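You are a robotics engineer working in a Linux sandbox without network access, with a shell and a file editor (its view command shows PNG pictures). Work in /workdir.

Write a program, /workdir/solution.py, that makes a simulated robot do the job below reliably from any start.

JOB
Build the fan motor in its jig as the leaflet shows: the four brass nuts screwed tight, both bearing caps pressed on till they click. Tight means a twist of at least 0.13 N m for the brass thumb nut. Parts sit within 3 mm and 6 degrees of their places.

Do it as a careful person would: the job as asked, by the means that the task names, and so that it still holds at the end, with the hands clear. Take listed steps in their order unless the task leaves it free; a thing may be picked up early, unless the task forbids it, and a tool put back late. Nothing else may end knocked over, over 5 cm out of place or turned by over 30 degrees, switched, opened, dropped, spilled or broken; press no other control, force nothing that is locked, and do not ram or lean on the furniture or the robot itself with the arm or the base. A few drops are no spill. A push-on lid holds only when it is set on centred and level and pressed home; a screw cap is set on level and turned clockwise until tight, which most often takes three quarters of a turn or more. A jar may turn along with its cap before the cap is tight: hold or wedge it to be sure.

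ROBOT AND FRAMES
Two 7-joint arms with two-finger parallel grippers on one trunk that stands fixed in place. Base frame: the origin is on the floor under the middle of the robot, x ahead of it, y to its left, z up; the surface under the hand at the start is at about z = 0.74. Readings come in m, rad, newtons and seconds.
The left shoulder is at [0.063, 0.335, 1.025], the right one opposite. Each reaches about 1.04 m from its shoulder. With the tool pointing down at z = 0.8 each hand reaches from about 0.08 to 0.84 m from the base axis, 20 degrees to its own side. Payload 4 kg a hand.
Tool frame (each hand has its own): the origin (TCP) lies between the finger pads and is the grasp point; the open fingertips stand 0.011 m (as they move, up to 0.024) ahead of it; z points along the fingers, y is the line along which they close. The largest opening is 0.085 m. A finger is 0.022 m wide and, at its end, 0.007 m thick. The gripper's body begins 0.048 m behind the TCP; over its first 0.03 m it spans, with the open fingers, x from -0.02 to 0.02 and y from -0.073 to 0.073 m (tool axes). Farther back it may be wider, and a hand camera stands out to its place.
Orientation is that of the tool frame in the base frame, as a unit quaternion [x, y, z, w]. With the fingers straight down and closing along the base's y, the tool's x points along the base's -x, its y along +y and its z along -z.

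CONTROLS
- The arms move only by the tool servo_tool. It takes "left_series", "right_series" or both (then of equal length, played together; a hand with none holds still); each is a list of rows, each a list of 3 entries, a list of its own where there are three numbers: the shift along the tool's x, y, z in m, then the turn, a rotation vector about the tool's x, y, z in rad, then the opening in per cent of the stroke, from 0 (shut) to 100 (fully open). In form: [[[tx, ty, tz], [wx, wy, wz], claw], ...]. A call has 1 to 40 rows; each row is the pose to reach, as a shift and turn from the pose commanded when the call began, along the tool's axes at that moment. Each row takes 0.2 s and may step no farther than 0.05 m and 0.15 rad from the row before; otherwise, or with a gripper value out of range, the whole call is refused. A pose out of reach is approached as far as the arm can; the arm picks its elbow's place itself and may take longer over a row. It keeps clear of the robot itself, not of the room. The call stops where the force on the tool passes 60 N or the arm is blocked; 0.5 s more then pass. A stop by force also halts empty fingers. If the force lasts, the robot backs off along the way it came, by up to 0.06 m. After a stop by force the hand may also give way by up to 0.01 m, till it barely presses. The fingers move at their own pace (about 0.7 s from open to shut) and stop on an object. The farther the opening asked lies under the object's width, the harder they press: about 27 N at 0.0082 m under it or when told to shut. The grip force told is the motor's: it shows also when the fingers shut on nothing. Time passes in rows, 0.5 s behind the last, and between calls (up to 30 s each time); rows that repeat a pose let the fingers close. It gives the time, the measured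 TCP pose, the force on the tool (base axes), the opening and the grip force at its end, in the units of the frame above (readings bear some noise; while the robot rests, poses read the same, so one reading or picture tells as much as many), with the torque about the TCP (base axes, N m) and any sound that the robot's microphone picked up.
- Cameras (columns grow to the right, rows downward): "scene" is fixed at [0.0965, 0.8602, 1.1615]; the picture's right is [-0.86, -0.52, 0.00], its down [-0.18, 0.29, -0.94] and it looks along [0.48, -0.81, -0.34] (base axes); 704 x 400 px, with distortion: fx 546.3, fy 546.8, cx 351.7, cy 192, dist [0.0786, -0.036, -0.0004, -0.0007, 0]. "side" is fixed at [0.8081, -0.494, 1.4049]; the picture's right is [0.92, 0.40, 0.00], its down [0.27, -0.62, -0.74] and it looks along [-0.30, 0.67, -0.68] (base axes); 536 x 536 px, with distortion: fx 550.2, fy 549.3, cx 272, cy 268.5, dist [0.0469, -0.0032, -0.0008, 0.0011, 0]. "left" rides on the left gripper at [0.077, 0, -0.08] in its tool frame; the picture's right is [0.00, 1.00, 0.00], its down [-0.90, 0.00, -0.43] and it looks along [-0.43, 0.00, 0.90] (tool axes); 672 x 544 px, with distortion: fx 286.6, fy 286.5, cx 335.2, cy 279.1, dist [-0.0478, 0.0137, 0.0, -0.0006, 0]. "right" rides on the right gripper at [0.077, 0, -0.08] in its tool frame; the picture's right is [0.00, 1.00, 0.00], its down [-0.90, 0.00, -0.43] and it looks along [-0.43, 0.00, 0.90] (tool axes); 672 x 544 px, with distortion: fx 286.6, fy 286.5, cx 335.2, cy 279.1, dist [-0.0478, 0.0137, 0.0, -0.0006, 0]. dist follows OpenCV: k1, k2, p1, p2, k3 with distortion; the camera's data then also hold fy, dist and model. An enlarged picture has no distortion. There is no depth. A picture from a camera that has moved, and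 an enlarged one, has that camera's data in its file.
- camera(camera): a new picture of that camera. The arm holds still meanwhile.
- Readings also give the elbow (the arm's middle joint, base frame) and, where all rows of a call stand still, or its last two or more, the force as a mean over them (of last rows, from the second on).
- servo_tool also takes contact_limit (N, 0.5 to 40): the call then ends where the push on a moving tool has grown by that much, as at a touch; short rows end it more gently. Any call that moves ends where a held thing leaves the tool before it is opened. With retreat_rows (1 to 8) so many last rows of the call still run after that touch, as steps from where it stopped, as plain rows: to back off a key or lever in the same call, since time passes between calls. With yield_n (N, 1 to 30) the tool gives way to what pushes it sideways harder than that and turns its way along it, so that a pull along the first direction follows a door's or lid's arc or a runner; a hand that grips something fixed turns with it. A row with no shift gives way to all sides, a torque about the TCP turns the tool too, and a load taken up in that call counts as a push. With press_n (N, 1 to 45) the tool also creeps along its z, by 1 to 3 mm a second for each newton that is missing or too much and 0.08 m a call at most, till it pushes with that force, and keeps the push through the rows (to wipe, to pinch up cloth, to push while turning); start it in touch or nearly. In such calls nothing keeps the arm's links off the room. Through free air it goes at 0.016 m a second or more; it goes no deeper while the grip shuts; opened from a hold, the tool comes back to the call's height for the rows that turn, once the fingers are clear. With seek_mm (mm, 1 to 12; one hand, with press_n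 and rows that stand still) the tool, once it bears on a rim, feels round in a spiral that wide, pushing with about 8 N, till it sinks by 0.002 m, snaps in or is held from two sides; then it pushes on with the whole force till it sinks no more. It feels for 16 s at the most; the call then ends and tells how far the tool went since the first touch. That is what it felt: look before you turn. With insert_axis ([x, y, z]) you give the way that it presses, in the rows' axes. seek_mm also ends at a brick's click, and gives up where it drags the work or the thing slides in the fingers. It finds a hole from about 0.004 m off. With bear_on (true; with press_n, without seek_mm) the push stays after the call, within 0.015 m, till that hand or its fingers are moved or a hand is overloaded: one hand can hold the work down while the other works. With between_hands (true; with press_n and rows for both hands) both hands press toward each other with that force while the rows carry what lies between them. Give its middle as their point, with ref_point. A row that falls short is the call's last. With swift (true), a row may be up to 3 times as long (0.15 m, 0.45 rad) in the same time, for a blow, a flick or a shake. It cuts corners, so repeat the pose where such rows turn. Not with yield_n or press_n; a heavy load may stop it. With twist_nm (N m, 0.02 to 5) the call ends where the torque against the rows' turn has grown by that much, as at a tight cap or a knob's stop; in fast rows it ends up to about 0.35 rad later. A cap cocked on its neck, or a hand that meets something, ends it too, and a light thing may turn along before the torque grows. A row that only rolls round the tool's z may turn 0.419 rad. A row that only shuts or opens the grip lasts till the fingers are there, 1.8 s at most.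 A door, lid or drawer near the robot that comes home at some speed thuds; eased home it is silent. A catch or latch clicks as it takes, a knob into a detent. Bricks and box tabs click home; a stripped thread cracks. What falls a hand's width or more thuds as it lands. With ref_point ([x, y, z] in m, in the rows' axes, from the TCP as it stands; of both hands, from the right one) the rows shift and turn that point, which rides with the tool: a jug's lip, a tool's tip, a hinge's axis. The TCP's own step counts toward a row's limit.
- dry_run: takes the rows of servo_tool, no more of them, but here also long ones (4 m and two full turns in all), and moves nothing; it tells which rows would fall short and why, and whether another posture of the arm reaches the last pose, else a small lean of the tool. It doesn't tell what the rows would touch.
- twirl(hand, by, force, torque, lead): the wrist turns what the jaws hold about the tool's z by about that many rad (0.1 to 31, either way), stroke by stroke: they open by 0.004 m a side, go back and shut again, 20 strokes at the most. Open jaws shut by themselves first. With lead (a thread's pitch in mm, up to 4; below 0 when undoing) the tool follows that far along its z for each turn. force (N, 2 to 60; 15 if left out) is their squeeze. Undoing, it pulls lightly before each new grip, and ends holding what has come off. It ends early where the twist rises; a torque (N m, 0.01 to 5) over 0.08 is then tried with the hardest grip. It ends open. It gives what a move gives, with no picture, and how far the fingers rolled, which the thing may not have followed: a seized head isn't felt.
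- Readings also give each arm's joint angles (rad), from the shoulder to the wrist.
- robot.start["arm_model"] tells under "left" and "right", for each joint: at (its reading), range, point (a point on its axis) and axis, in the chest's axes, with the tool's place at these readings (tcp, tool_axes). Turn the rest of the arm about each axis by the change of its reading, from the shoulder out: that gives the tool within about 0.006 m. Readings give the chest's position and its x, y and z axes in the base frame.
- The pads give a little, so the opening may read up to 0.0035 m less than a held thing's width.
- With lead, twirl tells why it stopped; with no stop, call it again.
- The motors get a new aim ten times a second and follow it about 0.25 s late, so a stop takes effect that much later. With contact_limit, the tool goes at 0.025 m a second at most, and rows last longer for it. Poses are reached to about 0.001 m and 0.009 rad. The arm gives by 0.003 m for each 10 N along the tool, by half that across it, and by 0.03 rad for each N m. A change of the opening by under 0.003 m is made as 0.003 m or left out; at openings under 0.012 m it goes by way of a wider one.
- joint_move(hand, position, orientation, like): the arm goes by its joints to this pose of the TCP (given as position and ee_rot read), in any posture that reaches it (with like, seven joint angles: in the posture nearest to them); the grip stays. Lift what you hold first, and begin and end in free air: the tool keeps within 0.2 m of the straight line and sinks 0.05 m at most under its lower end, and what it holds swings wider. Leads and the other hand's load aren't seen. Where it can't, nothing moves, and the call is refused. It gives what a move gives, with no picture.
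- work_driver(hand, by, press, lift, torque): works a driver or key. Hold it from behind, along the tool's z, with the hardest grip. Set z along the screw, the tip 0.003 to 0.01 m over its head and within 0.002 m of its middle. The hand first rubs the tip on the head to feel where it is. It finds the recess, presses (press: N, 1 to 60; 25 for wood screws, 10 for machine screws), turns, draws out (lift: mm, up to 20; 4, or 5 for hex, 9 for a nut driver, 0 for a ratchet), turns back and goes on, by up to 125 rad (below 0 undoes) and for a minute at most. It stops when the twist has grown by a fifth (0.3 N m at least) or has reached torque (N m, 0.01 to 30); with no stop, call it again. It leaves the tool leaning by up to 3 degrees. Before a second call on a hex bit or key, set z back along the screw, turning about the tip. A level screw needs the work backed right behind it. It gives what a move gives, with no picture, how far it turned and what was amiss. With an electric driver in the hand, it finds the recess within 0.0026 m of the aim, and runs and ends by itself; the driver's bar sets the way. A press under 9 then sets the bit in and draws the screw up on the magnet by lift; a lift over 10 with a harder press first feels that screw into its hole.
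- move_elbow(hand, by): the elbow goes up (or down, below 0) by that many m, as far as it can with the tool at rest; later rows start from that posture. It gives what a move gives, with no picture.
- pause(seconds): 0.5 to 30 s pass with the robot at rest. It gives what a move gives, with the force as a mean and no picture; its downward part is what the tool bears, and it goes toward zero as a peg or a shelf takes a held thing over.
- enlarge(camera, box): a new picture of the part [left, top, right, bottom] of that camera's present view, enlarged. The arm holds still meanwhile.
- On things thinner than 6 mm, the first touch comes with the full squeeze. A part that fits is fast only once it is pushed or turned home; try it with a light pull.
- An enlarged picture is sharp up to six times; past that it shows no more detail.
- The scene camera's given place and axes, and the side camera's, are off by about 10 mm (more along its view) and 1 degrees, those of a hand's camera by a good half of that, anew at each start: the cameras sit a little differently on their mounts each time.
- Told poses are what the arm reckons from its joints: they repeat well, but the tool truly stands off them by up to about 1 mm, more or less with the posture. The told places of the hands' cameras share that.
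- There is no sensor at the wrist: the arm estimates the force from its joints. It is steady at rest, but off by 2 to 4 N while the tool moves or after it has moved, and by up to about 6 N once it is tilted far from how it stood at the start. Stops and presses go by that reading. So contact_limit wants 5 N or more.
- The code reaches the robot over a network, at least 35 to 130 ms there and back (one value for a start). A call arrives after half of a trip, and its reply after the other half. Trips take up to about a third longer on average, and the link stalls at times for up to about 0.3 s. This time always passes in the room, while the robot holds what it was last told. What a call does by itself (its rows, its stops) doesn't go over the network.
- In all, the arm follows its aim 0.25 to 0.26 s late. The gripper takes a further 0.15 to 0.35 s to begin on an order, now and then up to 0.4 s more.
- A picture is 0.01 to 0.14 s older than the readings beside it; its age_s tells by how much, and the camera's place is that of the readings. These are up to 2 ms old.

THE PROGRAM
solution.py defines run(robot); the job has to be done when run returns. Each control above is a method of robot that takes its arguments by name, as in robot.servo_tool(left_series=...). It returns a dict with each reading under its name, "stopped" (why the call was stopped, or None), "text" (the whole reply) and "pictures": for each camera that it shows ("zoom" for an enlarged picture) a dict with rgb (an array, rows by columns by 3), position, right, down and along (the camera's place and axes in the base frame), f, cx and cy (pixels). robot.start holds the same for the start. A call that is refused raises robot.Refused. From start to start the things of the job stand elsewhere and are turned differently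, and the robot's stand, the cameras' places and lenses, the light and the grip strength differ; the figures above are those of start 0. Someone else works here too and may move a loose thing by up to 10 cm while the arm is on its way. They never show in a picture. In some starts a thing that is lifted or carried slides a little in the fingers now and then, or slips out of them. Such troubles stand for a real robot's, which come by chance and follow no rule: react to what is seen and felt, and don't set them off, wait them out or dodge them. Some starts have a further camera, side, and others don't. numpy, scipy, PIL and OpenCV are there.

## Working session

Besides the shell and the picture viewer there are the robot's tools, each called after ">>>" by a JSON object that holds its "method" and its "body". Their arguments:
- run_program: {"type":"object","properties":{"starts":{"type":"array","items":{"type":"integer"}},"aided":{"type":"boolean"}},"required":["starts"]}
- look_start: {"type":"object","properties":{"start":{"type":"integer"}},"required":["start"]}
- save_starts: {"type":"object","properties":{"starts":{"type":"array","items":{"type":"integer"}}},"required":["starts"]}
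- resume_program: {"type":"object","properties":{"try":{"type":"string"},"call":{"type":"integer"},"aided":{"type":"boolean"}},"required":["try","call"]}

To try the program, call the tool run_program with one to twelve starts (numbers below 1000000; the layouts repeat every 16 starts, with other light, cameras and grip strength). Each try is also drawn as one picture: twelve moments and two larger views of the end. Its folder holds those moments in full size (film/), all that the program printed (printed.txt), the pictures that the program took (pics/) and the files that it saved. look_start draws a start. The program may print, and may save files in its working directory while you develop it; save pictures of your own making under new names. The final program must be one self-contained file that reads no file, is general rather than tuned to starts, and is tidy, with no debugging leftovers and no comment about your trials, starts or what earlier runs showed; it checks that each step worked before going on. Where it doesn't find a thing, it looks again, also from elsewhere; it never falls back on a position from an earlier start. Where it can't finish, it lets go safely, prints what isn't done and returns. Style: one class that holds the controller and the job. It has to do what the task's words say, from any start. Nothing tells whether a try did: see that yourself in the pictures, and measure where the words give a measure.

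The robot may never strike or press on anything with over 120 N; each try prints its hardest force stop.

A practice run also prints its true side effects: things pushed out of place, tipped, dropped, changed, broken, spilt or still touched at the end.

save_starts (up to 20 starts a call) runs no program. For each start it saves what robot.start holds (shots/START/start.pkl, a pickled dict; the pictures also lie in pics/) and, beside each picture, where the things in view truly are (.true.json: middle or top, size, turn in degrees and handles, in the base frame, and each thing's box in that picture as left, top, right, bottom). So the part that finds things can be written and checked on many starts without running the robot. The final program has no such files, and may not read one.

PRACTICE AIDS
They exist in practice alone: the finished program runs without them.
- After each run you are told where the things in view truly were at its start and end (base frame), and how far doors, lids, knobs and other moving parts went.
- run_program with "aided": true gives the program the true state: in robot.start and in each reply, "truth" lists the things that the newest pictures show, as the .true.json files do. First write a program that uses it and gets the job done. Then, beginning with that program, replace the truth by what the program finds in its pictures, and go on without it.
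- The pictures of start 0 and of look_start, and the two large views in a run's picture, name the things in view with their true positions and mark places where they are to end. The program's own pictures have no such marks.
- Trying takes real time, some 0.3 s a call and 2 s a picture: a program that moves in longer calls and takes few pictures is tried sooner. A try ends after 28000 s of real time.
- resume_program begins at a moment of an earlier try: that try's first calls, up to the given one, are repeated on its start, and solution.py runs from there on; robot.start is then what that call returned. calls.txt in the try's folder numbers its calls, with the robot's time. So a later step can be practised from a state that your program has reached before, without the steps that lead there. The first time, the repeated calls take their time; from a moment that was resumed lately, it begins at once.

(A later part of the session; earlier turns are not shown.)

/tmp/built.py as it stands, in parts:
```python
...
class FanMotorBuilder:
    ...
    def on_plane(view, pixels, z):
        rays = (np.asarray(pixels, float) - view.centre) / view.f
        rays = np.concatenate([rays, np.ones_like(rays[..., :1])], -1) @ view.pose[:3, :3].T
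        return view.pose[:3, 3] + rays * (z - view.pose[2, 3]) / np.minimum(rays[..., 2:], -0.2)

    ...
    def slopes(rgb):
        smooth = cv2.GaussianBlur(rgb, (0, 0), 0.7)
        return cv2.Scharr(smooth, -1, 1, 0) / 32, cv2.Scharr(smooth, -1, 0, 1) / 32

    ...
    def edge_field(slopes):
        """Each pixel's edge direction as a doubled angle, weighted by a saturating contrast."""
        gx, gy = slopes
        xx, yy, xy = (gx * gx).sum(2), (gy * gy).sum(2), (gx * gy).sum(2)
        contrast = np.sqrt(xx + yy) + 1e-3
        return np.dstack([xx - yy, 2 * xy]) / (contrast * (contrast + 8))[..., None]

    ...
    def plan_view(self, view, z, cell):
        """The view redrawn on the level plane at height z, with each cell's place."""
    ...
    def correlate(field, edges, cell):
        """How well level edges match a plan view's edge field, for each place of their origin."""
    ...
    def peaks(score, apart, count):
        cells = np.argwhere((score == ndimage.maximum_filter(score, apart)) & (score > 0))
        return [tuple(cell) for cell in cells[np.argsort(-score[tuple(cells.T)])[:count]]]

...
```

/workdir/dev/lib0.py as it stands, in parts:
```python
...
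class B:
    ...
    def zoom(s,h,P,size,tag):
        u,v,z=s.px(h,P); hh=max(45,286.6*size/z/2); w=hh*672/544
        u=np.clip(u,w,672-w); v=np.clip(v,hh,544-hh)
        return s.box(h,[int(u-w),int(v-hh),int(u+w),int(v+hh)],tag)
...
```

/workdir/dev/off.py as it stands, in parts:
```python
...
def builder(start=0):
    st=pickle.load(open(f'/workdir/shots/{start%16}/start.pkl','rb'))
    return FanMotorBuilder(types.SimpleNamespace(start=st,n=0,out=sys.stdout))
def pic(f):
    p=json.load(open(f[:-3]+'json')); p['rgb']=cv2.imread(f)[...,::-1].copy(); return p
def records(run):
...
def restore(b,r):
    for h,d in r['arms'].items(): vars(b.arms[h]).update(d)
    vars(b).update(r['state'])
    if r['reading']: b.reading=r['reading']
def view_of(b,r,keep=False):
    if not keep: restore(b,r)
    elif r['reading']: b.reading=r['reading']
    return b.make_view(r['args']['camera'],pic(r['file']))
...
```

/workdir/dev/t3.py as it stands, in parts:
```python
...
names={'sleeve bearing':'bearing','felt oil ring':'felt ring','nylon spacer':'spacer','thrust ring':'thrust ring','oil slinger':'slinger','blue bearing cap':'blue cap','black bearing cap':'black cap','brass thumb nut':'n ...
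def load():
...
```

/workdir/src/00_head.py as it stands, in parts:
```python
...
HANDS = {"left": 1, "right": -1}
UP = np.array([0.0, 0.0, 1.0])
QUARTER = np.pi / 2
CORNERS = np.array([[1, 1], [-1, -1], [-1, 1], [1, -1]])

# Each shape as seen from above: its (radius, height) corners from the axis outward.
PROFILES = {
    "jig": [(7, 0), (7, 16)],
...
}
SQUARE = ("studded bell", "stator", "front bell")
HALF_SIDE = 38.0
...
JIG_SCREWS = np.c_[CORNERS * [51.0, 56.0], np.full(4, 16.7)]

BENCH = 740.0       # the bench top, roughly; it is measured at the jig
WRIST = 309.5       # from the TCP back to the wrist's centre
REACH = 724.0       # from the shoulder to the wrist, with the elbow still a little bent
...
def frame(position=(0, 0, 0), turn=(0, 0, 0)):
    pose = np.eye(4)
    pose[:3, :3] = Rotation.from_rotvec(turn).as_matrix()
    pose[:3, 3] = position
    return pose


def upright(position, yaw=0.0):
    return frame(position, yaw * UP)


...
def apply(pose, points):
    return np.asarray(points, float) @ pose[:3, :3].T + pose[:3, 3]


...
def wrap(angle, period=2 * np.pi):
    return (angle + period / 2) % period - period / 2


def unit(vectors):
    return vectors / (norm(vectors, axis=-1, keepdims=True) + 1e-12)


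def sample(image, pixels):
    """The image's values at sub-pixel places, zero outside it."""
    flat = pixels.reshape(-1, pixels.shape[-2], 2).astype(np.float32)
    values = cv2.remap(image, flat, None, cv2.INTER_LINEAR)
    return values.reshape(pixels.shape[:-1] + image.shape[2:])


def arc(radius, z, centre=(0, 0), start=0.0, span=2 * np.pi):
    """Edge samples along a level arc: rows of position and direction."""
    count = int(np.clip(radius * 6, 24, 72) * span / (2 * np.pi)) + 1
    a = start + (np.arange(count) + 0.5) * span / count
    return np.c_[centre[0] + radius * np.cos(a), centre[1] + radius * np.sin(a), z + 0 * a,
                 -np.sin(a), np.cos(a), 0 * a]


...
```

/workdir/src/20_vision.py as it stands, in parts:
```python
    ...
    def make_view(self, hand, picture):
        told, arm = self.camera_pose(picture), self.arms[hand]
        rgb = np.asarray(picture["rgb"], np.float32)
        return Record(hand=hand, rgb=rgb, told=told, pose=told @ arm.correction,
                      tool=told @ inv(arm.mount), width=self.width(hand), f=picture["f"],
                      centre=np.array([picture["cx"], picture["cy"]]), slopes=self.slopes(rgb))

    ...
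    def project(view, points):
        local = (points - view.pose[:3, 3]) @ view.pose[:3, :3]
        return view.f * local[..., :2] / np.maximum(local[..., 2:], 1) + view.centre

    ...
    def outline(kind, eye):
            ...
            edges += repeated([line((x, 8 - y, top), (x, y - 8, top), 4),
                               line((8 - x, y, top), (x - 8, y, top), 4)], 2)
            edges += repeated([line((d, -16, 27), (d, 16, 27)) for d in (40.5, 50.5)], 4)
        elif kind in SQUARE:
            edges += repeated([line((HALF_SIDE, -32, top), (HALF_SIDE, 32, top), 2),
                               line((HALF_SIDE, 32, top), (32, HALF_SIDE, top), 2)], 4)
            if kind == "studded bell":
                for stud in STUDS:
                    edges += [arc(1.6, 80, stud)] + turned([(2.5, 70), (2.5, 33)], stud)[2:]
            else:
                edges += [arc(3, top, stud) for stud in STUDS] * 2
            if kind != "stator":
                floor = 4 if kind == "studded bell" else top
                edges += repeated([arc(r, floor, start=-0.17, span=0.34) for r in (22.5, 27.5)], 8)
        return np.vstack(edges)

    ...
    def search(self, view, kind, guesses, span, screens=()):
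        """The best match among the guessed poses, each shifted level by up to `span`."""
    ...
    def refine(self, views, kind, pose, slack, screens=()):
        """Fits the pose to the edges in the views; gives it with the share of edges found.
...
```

View /workdir/dev/a.png

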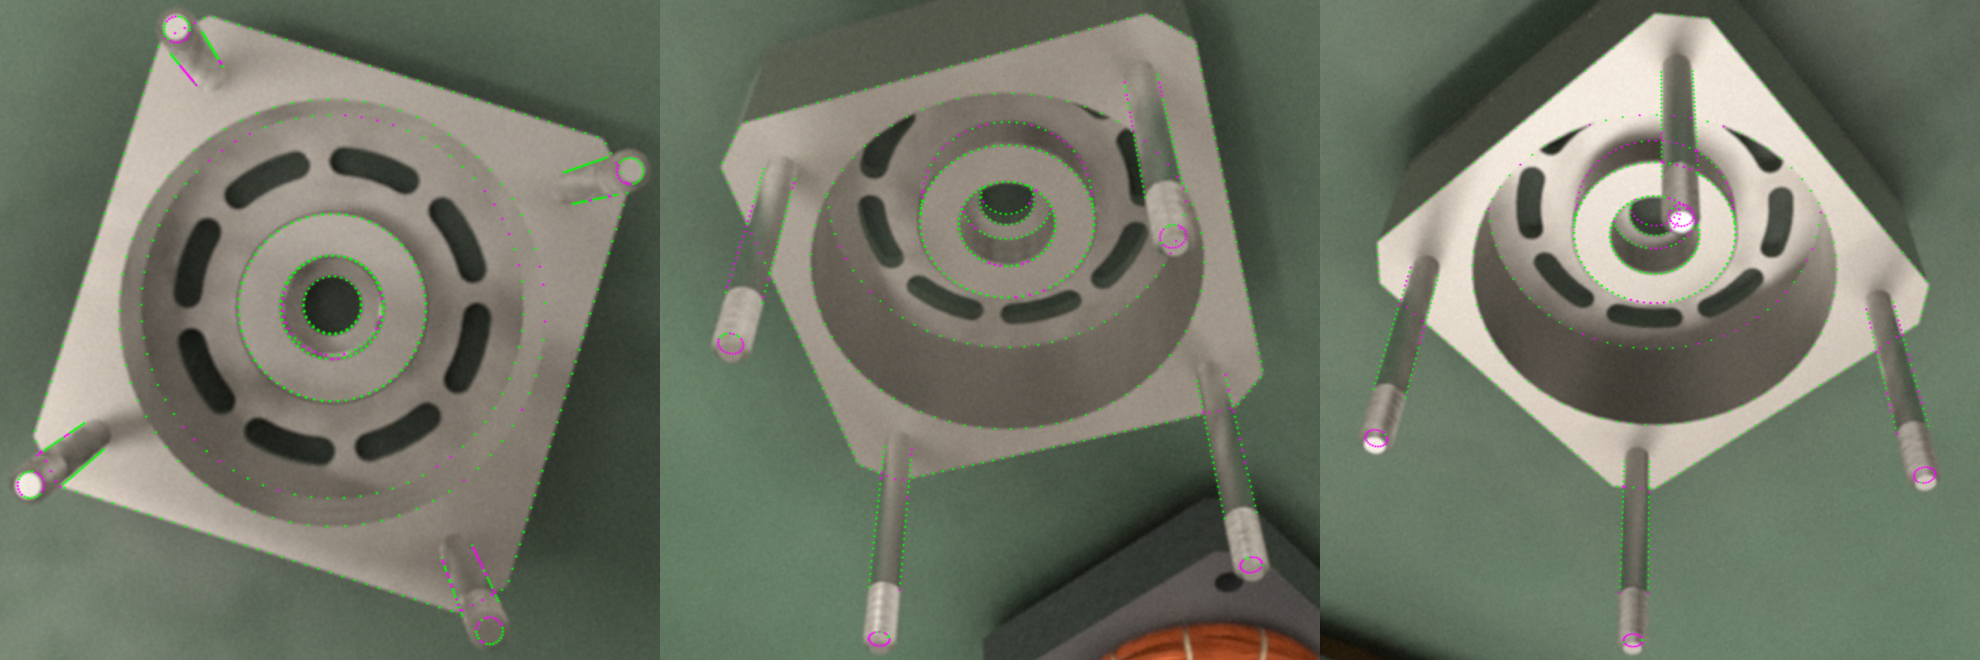

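```bash
cd /workdir; python3 - <<'E'
import re
s=open('src/00_head.py').read()
a=s.index('PROFILES = {'); b=s.index('SQUARE = (')
s=s[:a].replace("# Each shape as seen from above: its (radius, height) corners from the axis outward.\n","")+'''
def ring(bore, radius, top, bevel=0.4, floors=(0.3, 0.3)):
    return [(bore, floors[0]), (bore, top - 0.5), (bore + 0.4, top), (radius - bevel, top),
            (radius, top - bevel - 0.1), (radius, floors[1])]


# Each shape as seen from above: its (radius, height) corners from the axis outward.
PROFILES = {
    "jig": [(7, 0), (7, 16)],
    "studded bell": [(5, 0), (5, 4), *ring(8.2, 15.9, 13, floors=(4, 4)), (32.8, 4), (32.8, 30)],
    "front bell": [(5, 20), (5, 24), *ring(8.2, 15.9, 33, floors=(24, 24))],
    "stator": [(22.45, 10), (22.45, 26)],
    "rotor": [(0, 118), (2.7, 118), (4, 116.7), (4, 56), (19.55, 56), (19.55, 54), (21.85, 54),
              (21.85, 38)],
    "bearing": ring(4.25, 8, 17, 1.0, (0.3, 1)),
    "felt ring": ring(8.25, 12.9, 8),
    "blue cap": ring(4.93, 15.5, 10, floors=(8.2, 0.3)),
    "black cap": ring(4.93, 15.5, 10, floors=(8.2, 0.3)),
    "spacer": ring(4.22, 7, 10),
    "thrust ring": ring(4.22, 9, 7),
    "slinger": ring(4.22, 8, 9),
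    "nut": [(2.8, 0), (2.8, 10), (9.25, 10), (9.25, 0)],
}
'''+s[b:]
open('src/00_head.py','w').write(s)
E
sed -i 's/turned(\[(2.5, 70), (2.5, 33)\]/turned([(2.4, 70), (2.4, 33)]/' src/20_vision.py
cat > dev/t5.py <<'E'
from off import *
marks=np.vstack([JIG_SCREWS,(0,0,16),np.c_[CORNERS*40,[27]*4]])
def axes(model,q,chest):
    T=chest.copy(); out=[]
    for a,p,q0,qq in zip(model['axis'],model['point'],model['at'],q):
        a=unit(np.array(a)); p=1e3*np.array(p); out.append((apply(T,p),T[:3,:3]@a))
        T=T@frame(p,a*(qq-q0))@frame(-p)
    return out
def prep(b,vs,qs,jig,h):
    seen=[]
    for v,q in zip(vs,qs):
        p=b.search(v,'jig',[jig],5)
        for _ in range(2): p,su=b.refine([v],'jig',p,(10,10,.03,.05))
        if su>.7: seen.append((v,b.project(v,apply(p,marks)),axes(b.robot.start['arm_model'][h],q,frame((0,0,1025)))))
    return seen
def solve(b,seen,jig,sq,tag):
    def mis(x):
        J=upright(x[6:9],x[9]); e=[x[10:]/sq*.1]
        for v,px,ax in seen:
            T=np.eye(4)
            for (p,a),d in zip(ax,x[10:]): T=T@frame(p,a*d)@frame(-p)
            v.pose=T@v.told@frame(x[:3],x[3:6]); e.append((b.project(v,apply(J,marks))-px).ravel())
        return np.concatenate(e)
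    s=least_squares(mis,np.r_[np.zeros(6),jig[:3,3],0,np.zeros(6)],x_scale='jac'); x=s.x
    print(tag,len(seen),x[:3],1e3*x[3:6],x[6:9],round(1e3*x[9],1),1e3*x[10:],s.fun[6:].std().round(3))
for s in (0,1,10):
  b=builder(s); R=records(f'runs/007_start{s}'); restore(b,R[-1])
  for h in HANDS:
    rs=[r for r in R if r['name']=='enlarge' and 'calibrate_hands' in r['stack'] and r['args']['camera']==h]
    vs=[view_of(b,r,True) for r in rs]; qs=[r['reading'][h+'_joint angles'] for r in rs]
    seen=prep(b,vs,qs,b.arms[h].jig,h)
    for sq in (1e-7,1e-3): solve(b,seen,b.jig,sq,f'{s} {h}')
    if s==0 and h=='right':
        log=json.load(open('runs/005_start0/log.json'))
        vs=[b.make_view('right',pic(f)) for f in sorted(glob.glob(f'runs/005_start0/pics/*zoom.png'))[:11]]
        s2=prep(b,vs,[l['read']['right_joint angles'] for l in log],b.arms[h].jig,h)
        for sq in (1e-7,1e-3): solve(b,s2,b.jig,sq,'old')
        for sq in (1e-7,1e-3): solve(b,seen+s2,b.jig,sq,'all')
E
python3 dev/t5.py
```

```text
0 left 6 [-0.43 -0.26  9.59] [-6.5   3.55 -4.14] [578.79  80.97 739.19] 1.0 [-0.  0. -0.  0.  0.  0.] 0.441
0 left 6 [-0.12  0.14  9.39] [-4.37  2.47 -3.77] [578.15  79.88 741.3 ] -0.8 [-0.   -2.91 -2.24 -0.49 -0.86  2.59] 0.124
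0 right 6 [ 5.69 -0.54  5.84] [ 2.45  2.13 -6.14] [580.61  80.28 740.74] -2.2 [ 0.  0. -0.  0.  0.  0.] 0.438
0 right 6 [4.79 0.05 6.27] [4.57 4.48 1.28] [579.7   79.52 739.73] -9.1 [ 0.    0.31 -0.45  1.67  0.48  0.29] 0.197
old 11 [ 4.71 -0.47  6.31] [ 3.2   6.66 -7.66] [580.62  80.29 740.42] 0.2 [ 0. -0.  0.  0.  0.  0.] 0.318
old 11 [ 5.05 -0.44  6.22] [ 3.32  5.26 -7.78] [580.83  79.31 741.22] -1.2 [ 0.   -1.34  1.12  0.94  0.68  0.77] 0.262
all 17 [ 4.89 -0.53  6.2 ] [ 2.86  5.76 -7.46] [580.65  80.29 740.53] -0.2 [-0.  0. -0.  0.  0.  0.] 0.423
all 17 [ 4.96 -0.17  6.  ] [ 3.83  5.45 -6.97] [580.31  79.89 740.66] -0.8 [-0.    0.28  0.1  -0.07  0.32  0.92] 0.343
1 left 6 [ -0.85  -1.26 -16.22] [ 8.81 -2.32  7.66] [630.57 -20.47 740.54] -1.1 [ 0.  0.  0.  0. -0.  0.] 0.398
1 left 6 [ -2.45  -0.26 -16.82] [11.35  3.81  9.34] [629.8  -19.84 739.03] -0.7 [-0.    3.93  0.31 -1.05 -0.07  0.87] 0.187
1 right 6 [-5.71 -3.33  1.79] [ -0.9  -14.85  -3.27] [629.98 -19.99 739.73] 4.2 [ 0. -0. -0. -0.  0. -0.] 0.671
1 right 6 [-8.28 -2.46  1.  ] [ 1.68 -4.9   0.23] [630.73 -21.47 740.83] 3.5 [-0.    1.16  1.47 -2.55  2.45  2.03] 0.224
10 left 6 [ 4.19 -1.15 13.23] [-2.52  6.46 -7.83] [529.98 -20.49 740.61] 1.1 [-0. -0.  0.  0.  0.  0.] 0.503
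10 left 6 [ 3.77 -0.6  13.26] [-0.73  7.6  -5.4 ] [529.53 -19.69 741.05] -0.6 [ 0.   -0.42  0.21  0.15 -0.53  1.64] 0.158
10 right 6 [ 3.31 -0.33 -9.14] [-1.95 -0.16 15.06] [529.94 -20.88 740.09] -7.3 [ 0. -0.  0. -0. -0. -0.] 0.286
10 right 6 [ 4.23 -0.71 -9.12] [-3.21 -2.96 11.03] [530.28 -20.41 739.92] -4.2 [ 0.    0.41  0.04 -0.54 -0.86 -0.48] 0.165
```

```bash
cd /workdir
python3 - <<'E'
s=open('/workdir/src/00_head.py').read()
s=s.replace('''
BENCH = 740.0''','''
# How each part shows from above: the height and radii of its plainest circles, and the
# ranges of hue, saturation and brightness (against the mat's) between them.
ANY_HUE = (-180, 180)
LOOKS = {
    "studded bell": (30, (32.8,), ANY_HUE, (0, 0.3), (0.7, 9)),
    "front bell": (24, (22.5, 27.5), ANY_HUE, (0, 0.3), (0.7, 9)),
    "stator": (31, (23, 32), (5, 35), (0.5, 1), (0.4, 9)),
    "rotor": (55, (19.55, 21.85), ANY_HUE, (0, 0.3), (0.7, 9)),
    "bearing": (16.5, (4.4, 7.9), (15, 40), (0.35, 1), (0.5, 9)),
    "felt ring": (8, (8.4, 12.8), ANY_HUE, (0, 0.4), (1.0, 9)),
    "blue cap": (10, (5.1, 15.4), (-165, -110), (0.2, 1), (0.5, 9)),
    "black cap": (10, (5.1, 15.4), ANY_HUE, (0, 0.3), (0, 1.15)),
    "spacer": (10, (4.4, 6.9), ANY_HUE, (0, 0.3), (1.0, 9)),
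    "thrust ring": (7, (4.4, 8.9), (-20, 14), (0.3, 1), (0.6, 9)),
    "slinger": (9, (4.4, 7.9), (35, 65), (0.35, 1), (0.9, 9)),
    "nut": (10, (2.8, 9.0), (32, 70), (0.1, 1), (0.6, 9)),
}
LARGE = SQUARE + ("rotor",)

BENCH = 740.0''')
open('/workdir/src/00_head.py','w').write(s)
E
cat > src/40_find.py <<'E'
    # ------------------------------------------------------------------ finding the parts

    @staticmethod
    def is_mat(rgb):
        red, green, blue = np.moveaxis(rgb, -1, 0)
        return (green > 1.04 * red + 1) & (green > 0.98 * blue) & (blue > 0.7 * red)

    def colour(self, view, kind, pose):
        """Hue, saturation and brightness of a part's top, with the light's cast taken out."""
        z, radii = LOOKS[kind][:2]
        radius = {"studded bell": 35, "front bell": 33, "rotor": 13}.get(kind, np.mean(radii))
        pixels = self.project(view, apply(pose, arc(radius, z)[:, :3]))
        rgb = np.median(sample(view.rgb, pixels), axis=0) / self.arms[view.hand].mat * MAT_TINT
        hue, saturation, value = cv2.cvtColor(np.float32([[rgb]]), cv2.COLOR_RGB2HSV)[0, 0]
        return wrap(hue, 360), saturation, value

    def colour_fits(self, view, kind, pose):
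        return all(low <= value <= high
                   for value, (low, high) in zip(self.colour(view, kind, pose), LOOKS[kind][2:]))

    def detect(self, view, kinds):
        """Every place in the view where a part of these kinds seems to stand on the bench."""
        cell, level = 0.6, self.bench + 10
        rgb, places = self.plan_view(view, level, cell)
        field, sightings = self.edge_field(self.slopes(rgb)), []
        for kind in kinds:
            z, radii = LOOKS[kind][:2]
            growth = (view.pose[2, 3] - level) / (view.pose[2, 3] - self.bench - z)
            score = self.correlate(field, np.vstack([arc(growth * r, 0) for r in radii]), cell)
            for peak in self.peaks(score, 21, 4 if kind in LARGE else 10):
                top = self.on_plane(view, self.project(view, places[peak]), self.bench + z)
                pose = upright(top - z * UP)
                if score[peak] < 0.2 or not self.colour_fits(view, kind, pose):
                    continue
                if kind in SQUARE:
                    turns = [pose @ frame(turn=a * UP) for a in np.arange(0, QUARTER, 0.06)]
                    pose = self.search(view, kind, turns, 3)
                pose, support = self.refine([view], kind, pose, (2, 0.5, 0, 0.05))
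                rim = self.project(view, apply(pose, arc(radii[-1], z)[:, :3]))
                shown = (sample(np.ones(view.rgb.shape[:2], np.float32), rim) == 1).mean()
                if support > 0.5 and shown > 0.7:
                    sightings.append(Record(kind=kind, pose=pose, view=view,
                                            merit=support * score[peak], su=support, sc=score[peak]))
        return sightings

E
sed -i 's/^LARGE = SQUARE + ("rotor",)$/&\nMAT_TINT = np.array([0.76, 1.0, 0.85])/' src/00_head.py
cat > dev/t6.py <<'E'
from t3 import *
import time
def truth(s):
    th={}
    for f in glob.glob(f'shots/{s%16}/pics/*.true.json'):
        for t in json.load(open(f))['things']: th[(t['name'],tuple(t['centre']))]=(names[t['name']],1e3*np.array(t['centre'][:2]))
    return list(th.values())
if __name__=='__main__':
 rows={}
 for run in sys.argv[1:]:
  s=int(run.split('start')[1]); b=builder(s); R=records(run); restore(b,R[-1]); T=truth(s)
  vs=[view_of(b,r,True) for r in R if r['name']=='enlarge' and 'scan' in r['stack']][:8]
  for h in HANDS:
    px=np.vstack([v.rgb[::4,::4].reshape(-1,3) for v in vs if v.hand==h]); b.arms[h].mat=np.median(px[b.is_mat(px)],axis=0)
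  t=time.time(); S=[x for v in vs for x in b.detect(v,list(LOOKS))]; print(s,'time',time.time()-t,[b.arms[h].mat for h in HANDS])
  for x in S:
    k,c=min(T,key=lambda t:norm(t[1]-x.pose[:2,3])); d=norm(c-x.pose[:2,3])
    if k==x.kind and d<5: rows.setdefault(k,[]).append([x.su,x.sc,d,*b.colour(x.view,x.kind,x.pose)])
    else: print('  false',x.kind,x.pose[:2,3].round(),'near',k,round(d),np.array([x.su,x.sc,*b.colour(x.view,x.kind,x.pose)]))
  for k,c in T:
    if not any(x.kind==k and norm(c-x.pose[:2,3])<5 for x in S): print('  MISSED',k,c)
 for k,r in rows.items(): print(k,len(r),np.min(r,0),np.max(r,0))
E
python3 dev/t6.py runs/007_start{0,1,10}
```

```text
0 time 12.314437627792358 [array([ 97., 114.,  95.], dtype=float32), array([ 99., 113.,  94.], dtype=float32)]
  false slinger [468. 423.] near bearing 4 [ 0.78  0.84 44.82  0.46  1.85]
  false front bell [573. 196.] near stator 1 [0.57 0.29 3.59 0.09 0.78]
  false slinger [406. 110.] near bearing 3 [ 0.85  0.71 35.08  0.62  1.05]
  false black cap [453.  41.] near felt ring 3 [ 0.7   0.53 75.69  0.15  1.26]
  false slinger [407. 119.] near bearing 6 [ 0.77  0.78 37.46  0.57  1.33]
  false nut [699. 207.] near blue cap 70 [ 0.81  0.81 47.98  0.68  1.46]
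  false spacer [798.  65.] near spacer 153 [  0.5    0.35 105.17   0.07   1.22]
  false nut [702. 208.] near blue cap 72 [ 0.97  0.86 53.95  0.6   1.96]
  MISSED bearing [470. 419.]
1 time 12.328335762023926 [array([124., 143., 115.], dtype=float32), array([122., 141., 114.], dtype=float32)]
  false slinger [498. 498.] near slinger 218 [ 0.55  0.36 36.26  0.42  1.22]
  false front bell [471. 113.] near stator 0 [ 0.67  0.39 17.78  0.06  0.63]
  false front bell [471. 113.] near stator 0 [ 0.67  0.34 18.33  0.05  0.63]
  false black cap [ 469. -187.] near felt ring 7 [ 0.53  0.49 79.48  0.14  1.26]
  false slinger [712.  76.] near bearing 3 [ 0.79  0.8  38.56  0.58  1.28]
  false slinger [ 494. -128.] near bearing 4 [ 0.86  0.77 37.07  0.59  1.17]
  false slinger [ 493. -121.] near bearing 4 [ 0.77  0.86 54.32  0.38  1.59]
  false slinger [712.  87.] near bearing 11 [ 0.8   0.79 38.61  0.57  1.35]
  false nut [ 673. -314.] near front bell 142 [ 0.88  0.83 49.37  0.66  1.49]
  false spacer [1001.  553.] near thrust ring 402 [ 0.5   0.41 87.24  0.1   0.98]
  false spacer [1008. -165.] near nut 286 [ 0.56  0.41 23.22  0.16  1.04]
  false slinger [708.  76.] near bearing 2 [ 0.82  0.81 38.8   0.57  1.21]
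  false spacer [ 880. -160.] near nut 165 [  0.51   0.48 111.87   0.07   1.37]
  false slinger [704.  87.] near bearing 11 [ 0.74  0.85 46.84  0.43  1.54]
  false bearing [ 981. -250.] near front bell 287 [ 0.53  0.4  35.17  0.53  0.87]
  false nut [ 674. -316.] near front bell 144 [ 0.87  0.71 49.43  0.67  1.43]
  false nut [ 929. -201.] near front bell 226 [ 0.52  0.35 52.13  0.26  0.87]
  MISSED slinger [538. 283.]
10 time 11.538283824920654 [array([104., 121.,  99.], dtype=float32), array([ 88., 105.,  89.], dtype=float32)]
  false front bell [371. 216.] near stator 0 [ 0.63  0.45 70.36  0.06  0.93]
  false slinger [405. -65.] near bearing 6 [ 0.75  0.79 37.73  0.57  1.43]
  false slinger [ 432. -109.] near bearing 6 [ 0.72  0.78 37.29  0.58  1.43]
  false black cap [368.  21.] near felt ring 7 [ 0.56  0.47 68.49  0.17  0.98]
  false slinger [ 432. -102.] near bearing 2 [ 0.74  0.83 38.59  0.53  1.88]
  false slinger [406. -58.] near bearing 2 [ 0.75  0.83 38.46  0.54  1.8 ]
  false nut [ 379. -254.] near nut 50 [ 0.8   0.84 48.72  0.66  1.79]
  false black cap [899.  42.] near studded bell 283 [ 0.53  0.3  59.93  0.18  0.87]
  false nut [ 795. -146.] near front bell 190 [ 0.54  0.32 50.06  0.36  1.07]
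studded bell 4 [  0.83   0.65   0.91 119.96   0.06   1.24] [  0.88   0.74   3.87 139.04   0.07   1.47]
felt ring 12 [ 0.87  0.81  0.44 69.68  0.11  1.56] [  0.94   0.9    3.25 112.61   0.14   1.83]
stator 5 [ 0.88  0.53  0.53 19.96  0.69  0.94] [ 0.96  0.66  4.22 23.41  0.77  1.3 ]
bearing 10 [ 0.69  0.71  0.71 35.05  0.53  1.04] [ 0.86  0.82  4.52 38.83  0.61  1.86]
blue cap 6 [   0.8     0.71    0.8  -142.92    0.49    1.4 ] [   0.98    0.81    2.22 -142.13    0.67    1.65]
black cap 6 [  0.88   0.46   0.69 136.49   0.06   0.43] [  0.97   0.71   3.56 157.36   0.08   0.69]
spacer 8 [  0.78   0.86   0.71 118.24   0.06   1.69] [  0.92   0.9    4.1  171.06   0.12   2.07]
thrust ring 5 [0.91 0.75 1.19 2.42 0.44 1.29] [0.96 0.82 3.66 3.48 0.61 1.49]
slinger 4 [ 0.83  0.81  0.46 48.57  0.62  1.47] [ 0.93  0.86  4.44 49.05  0.73  1.84]
nut 15 [ 0.72  0.61  0.33 45.51  0.49  1.05] [ 0.97  0.88  2.21 66.3   0.71  2.  ]
front bell 8 [  0.92   0.54   0.67 121.23   0.05   1.15] [  0.98   0.65   2.13 147.3    0.07   1.61]
rotor 6 [ 0.79  0.45  0.1  99.27  0.06  1.05] [  0.92   0.78   3.03 147.09   0.07   1.79]
```

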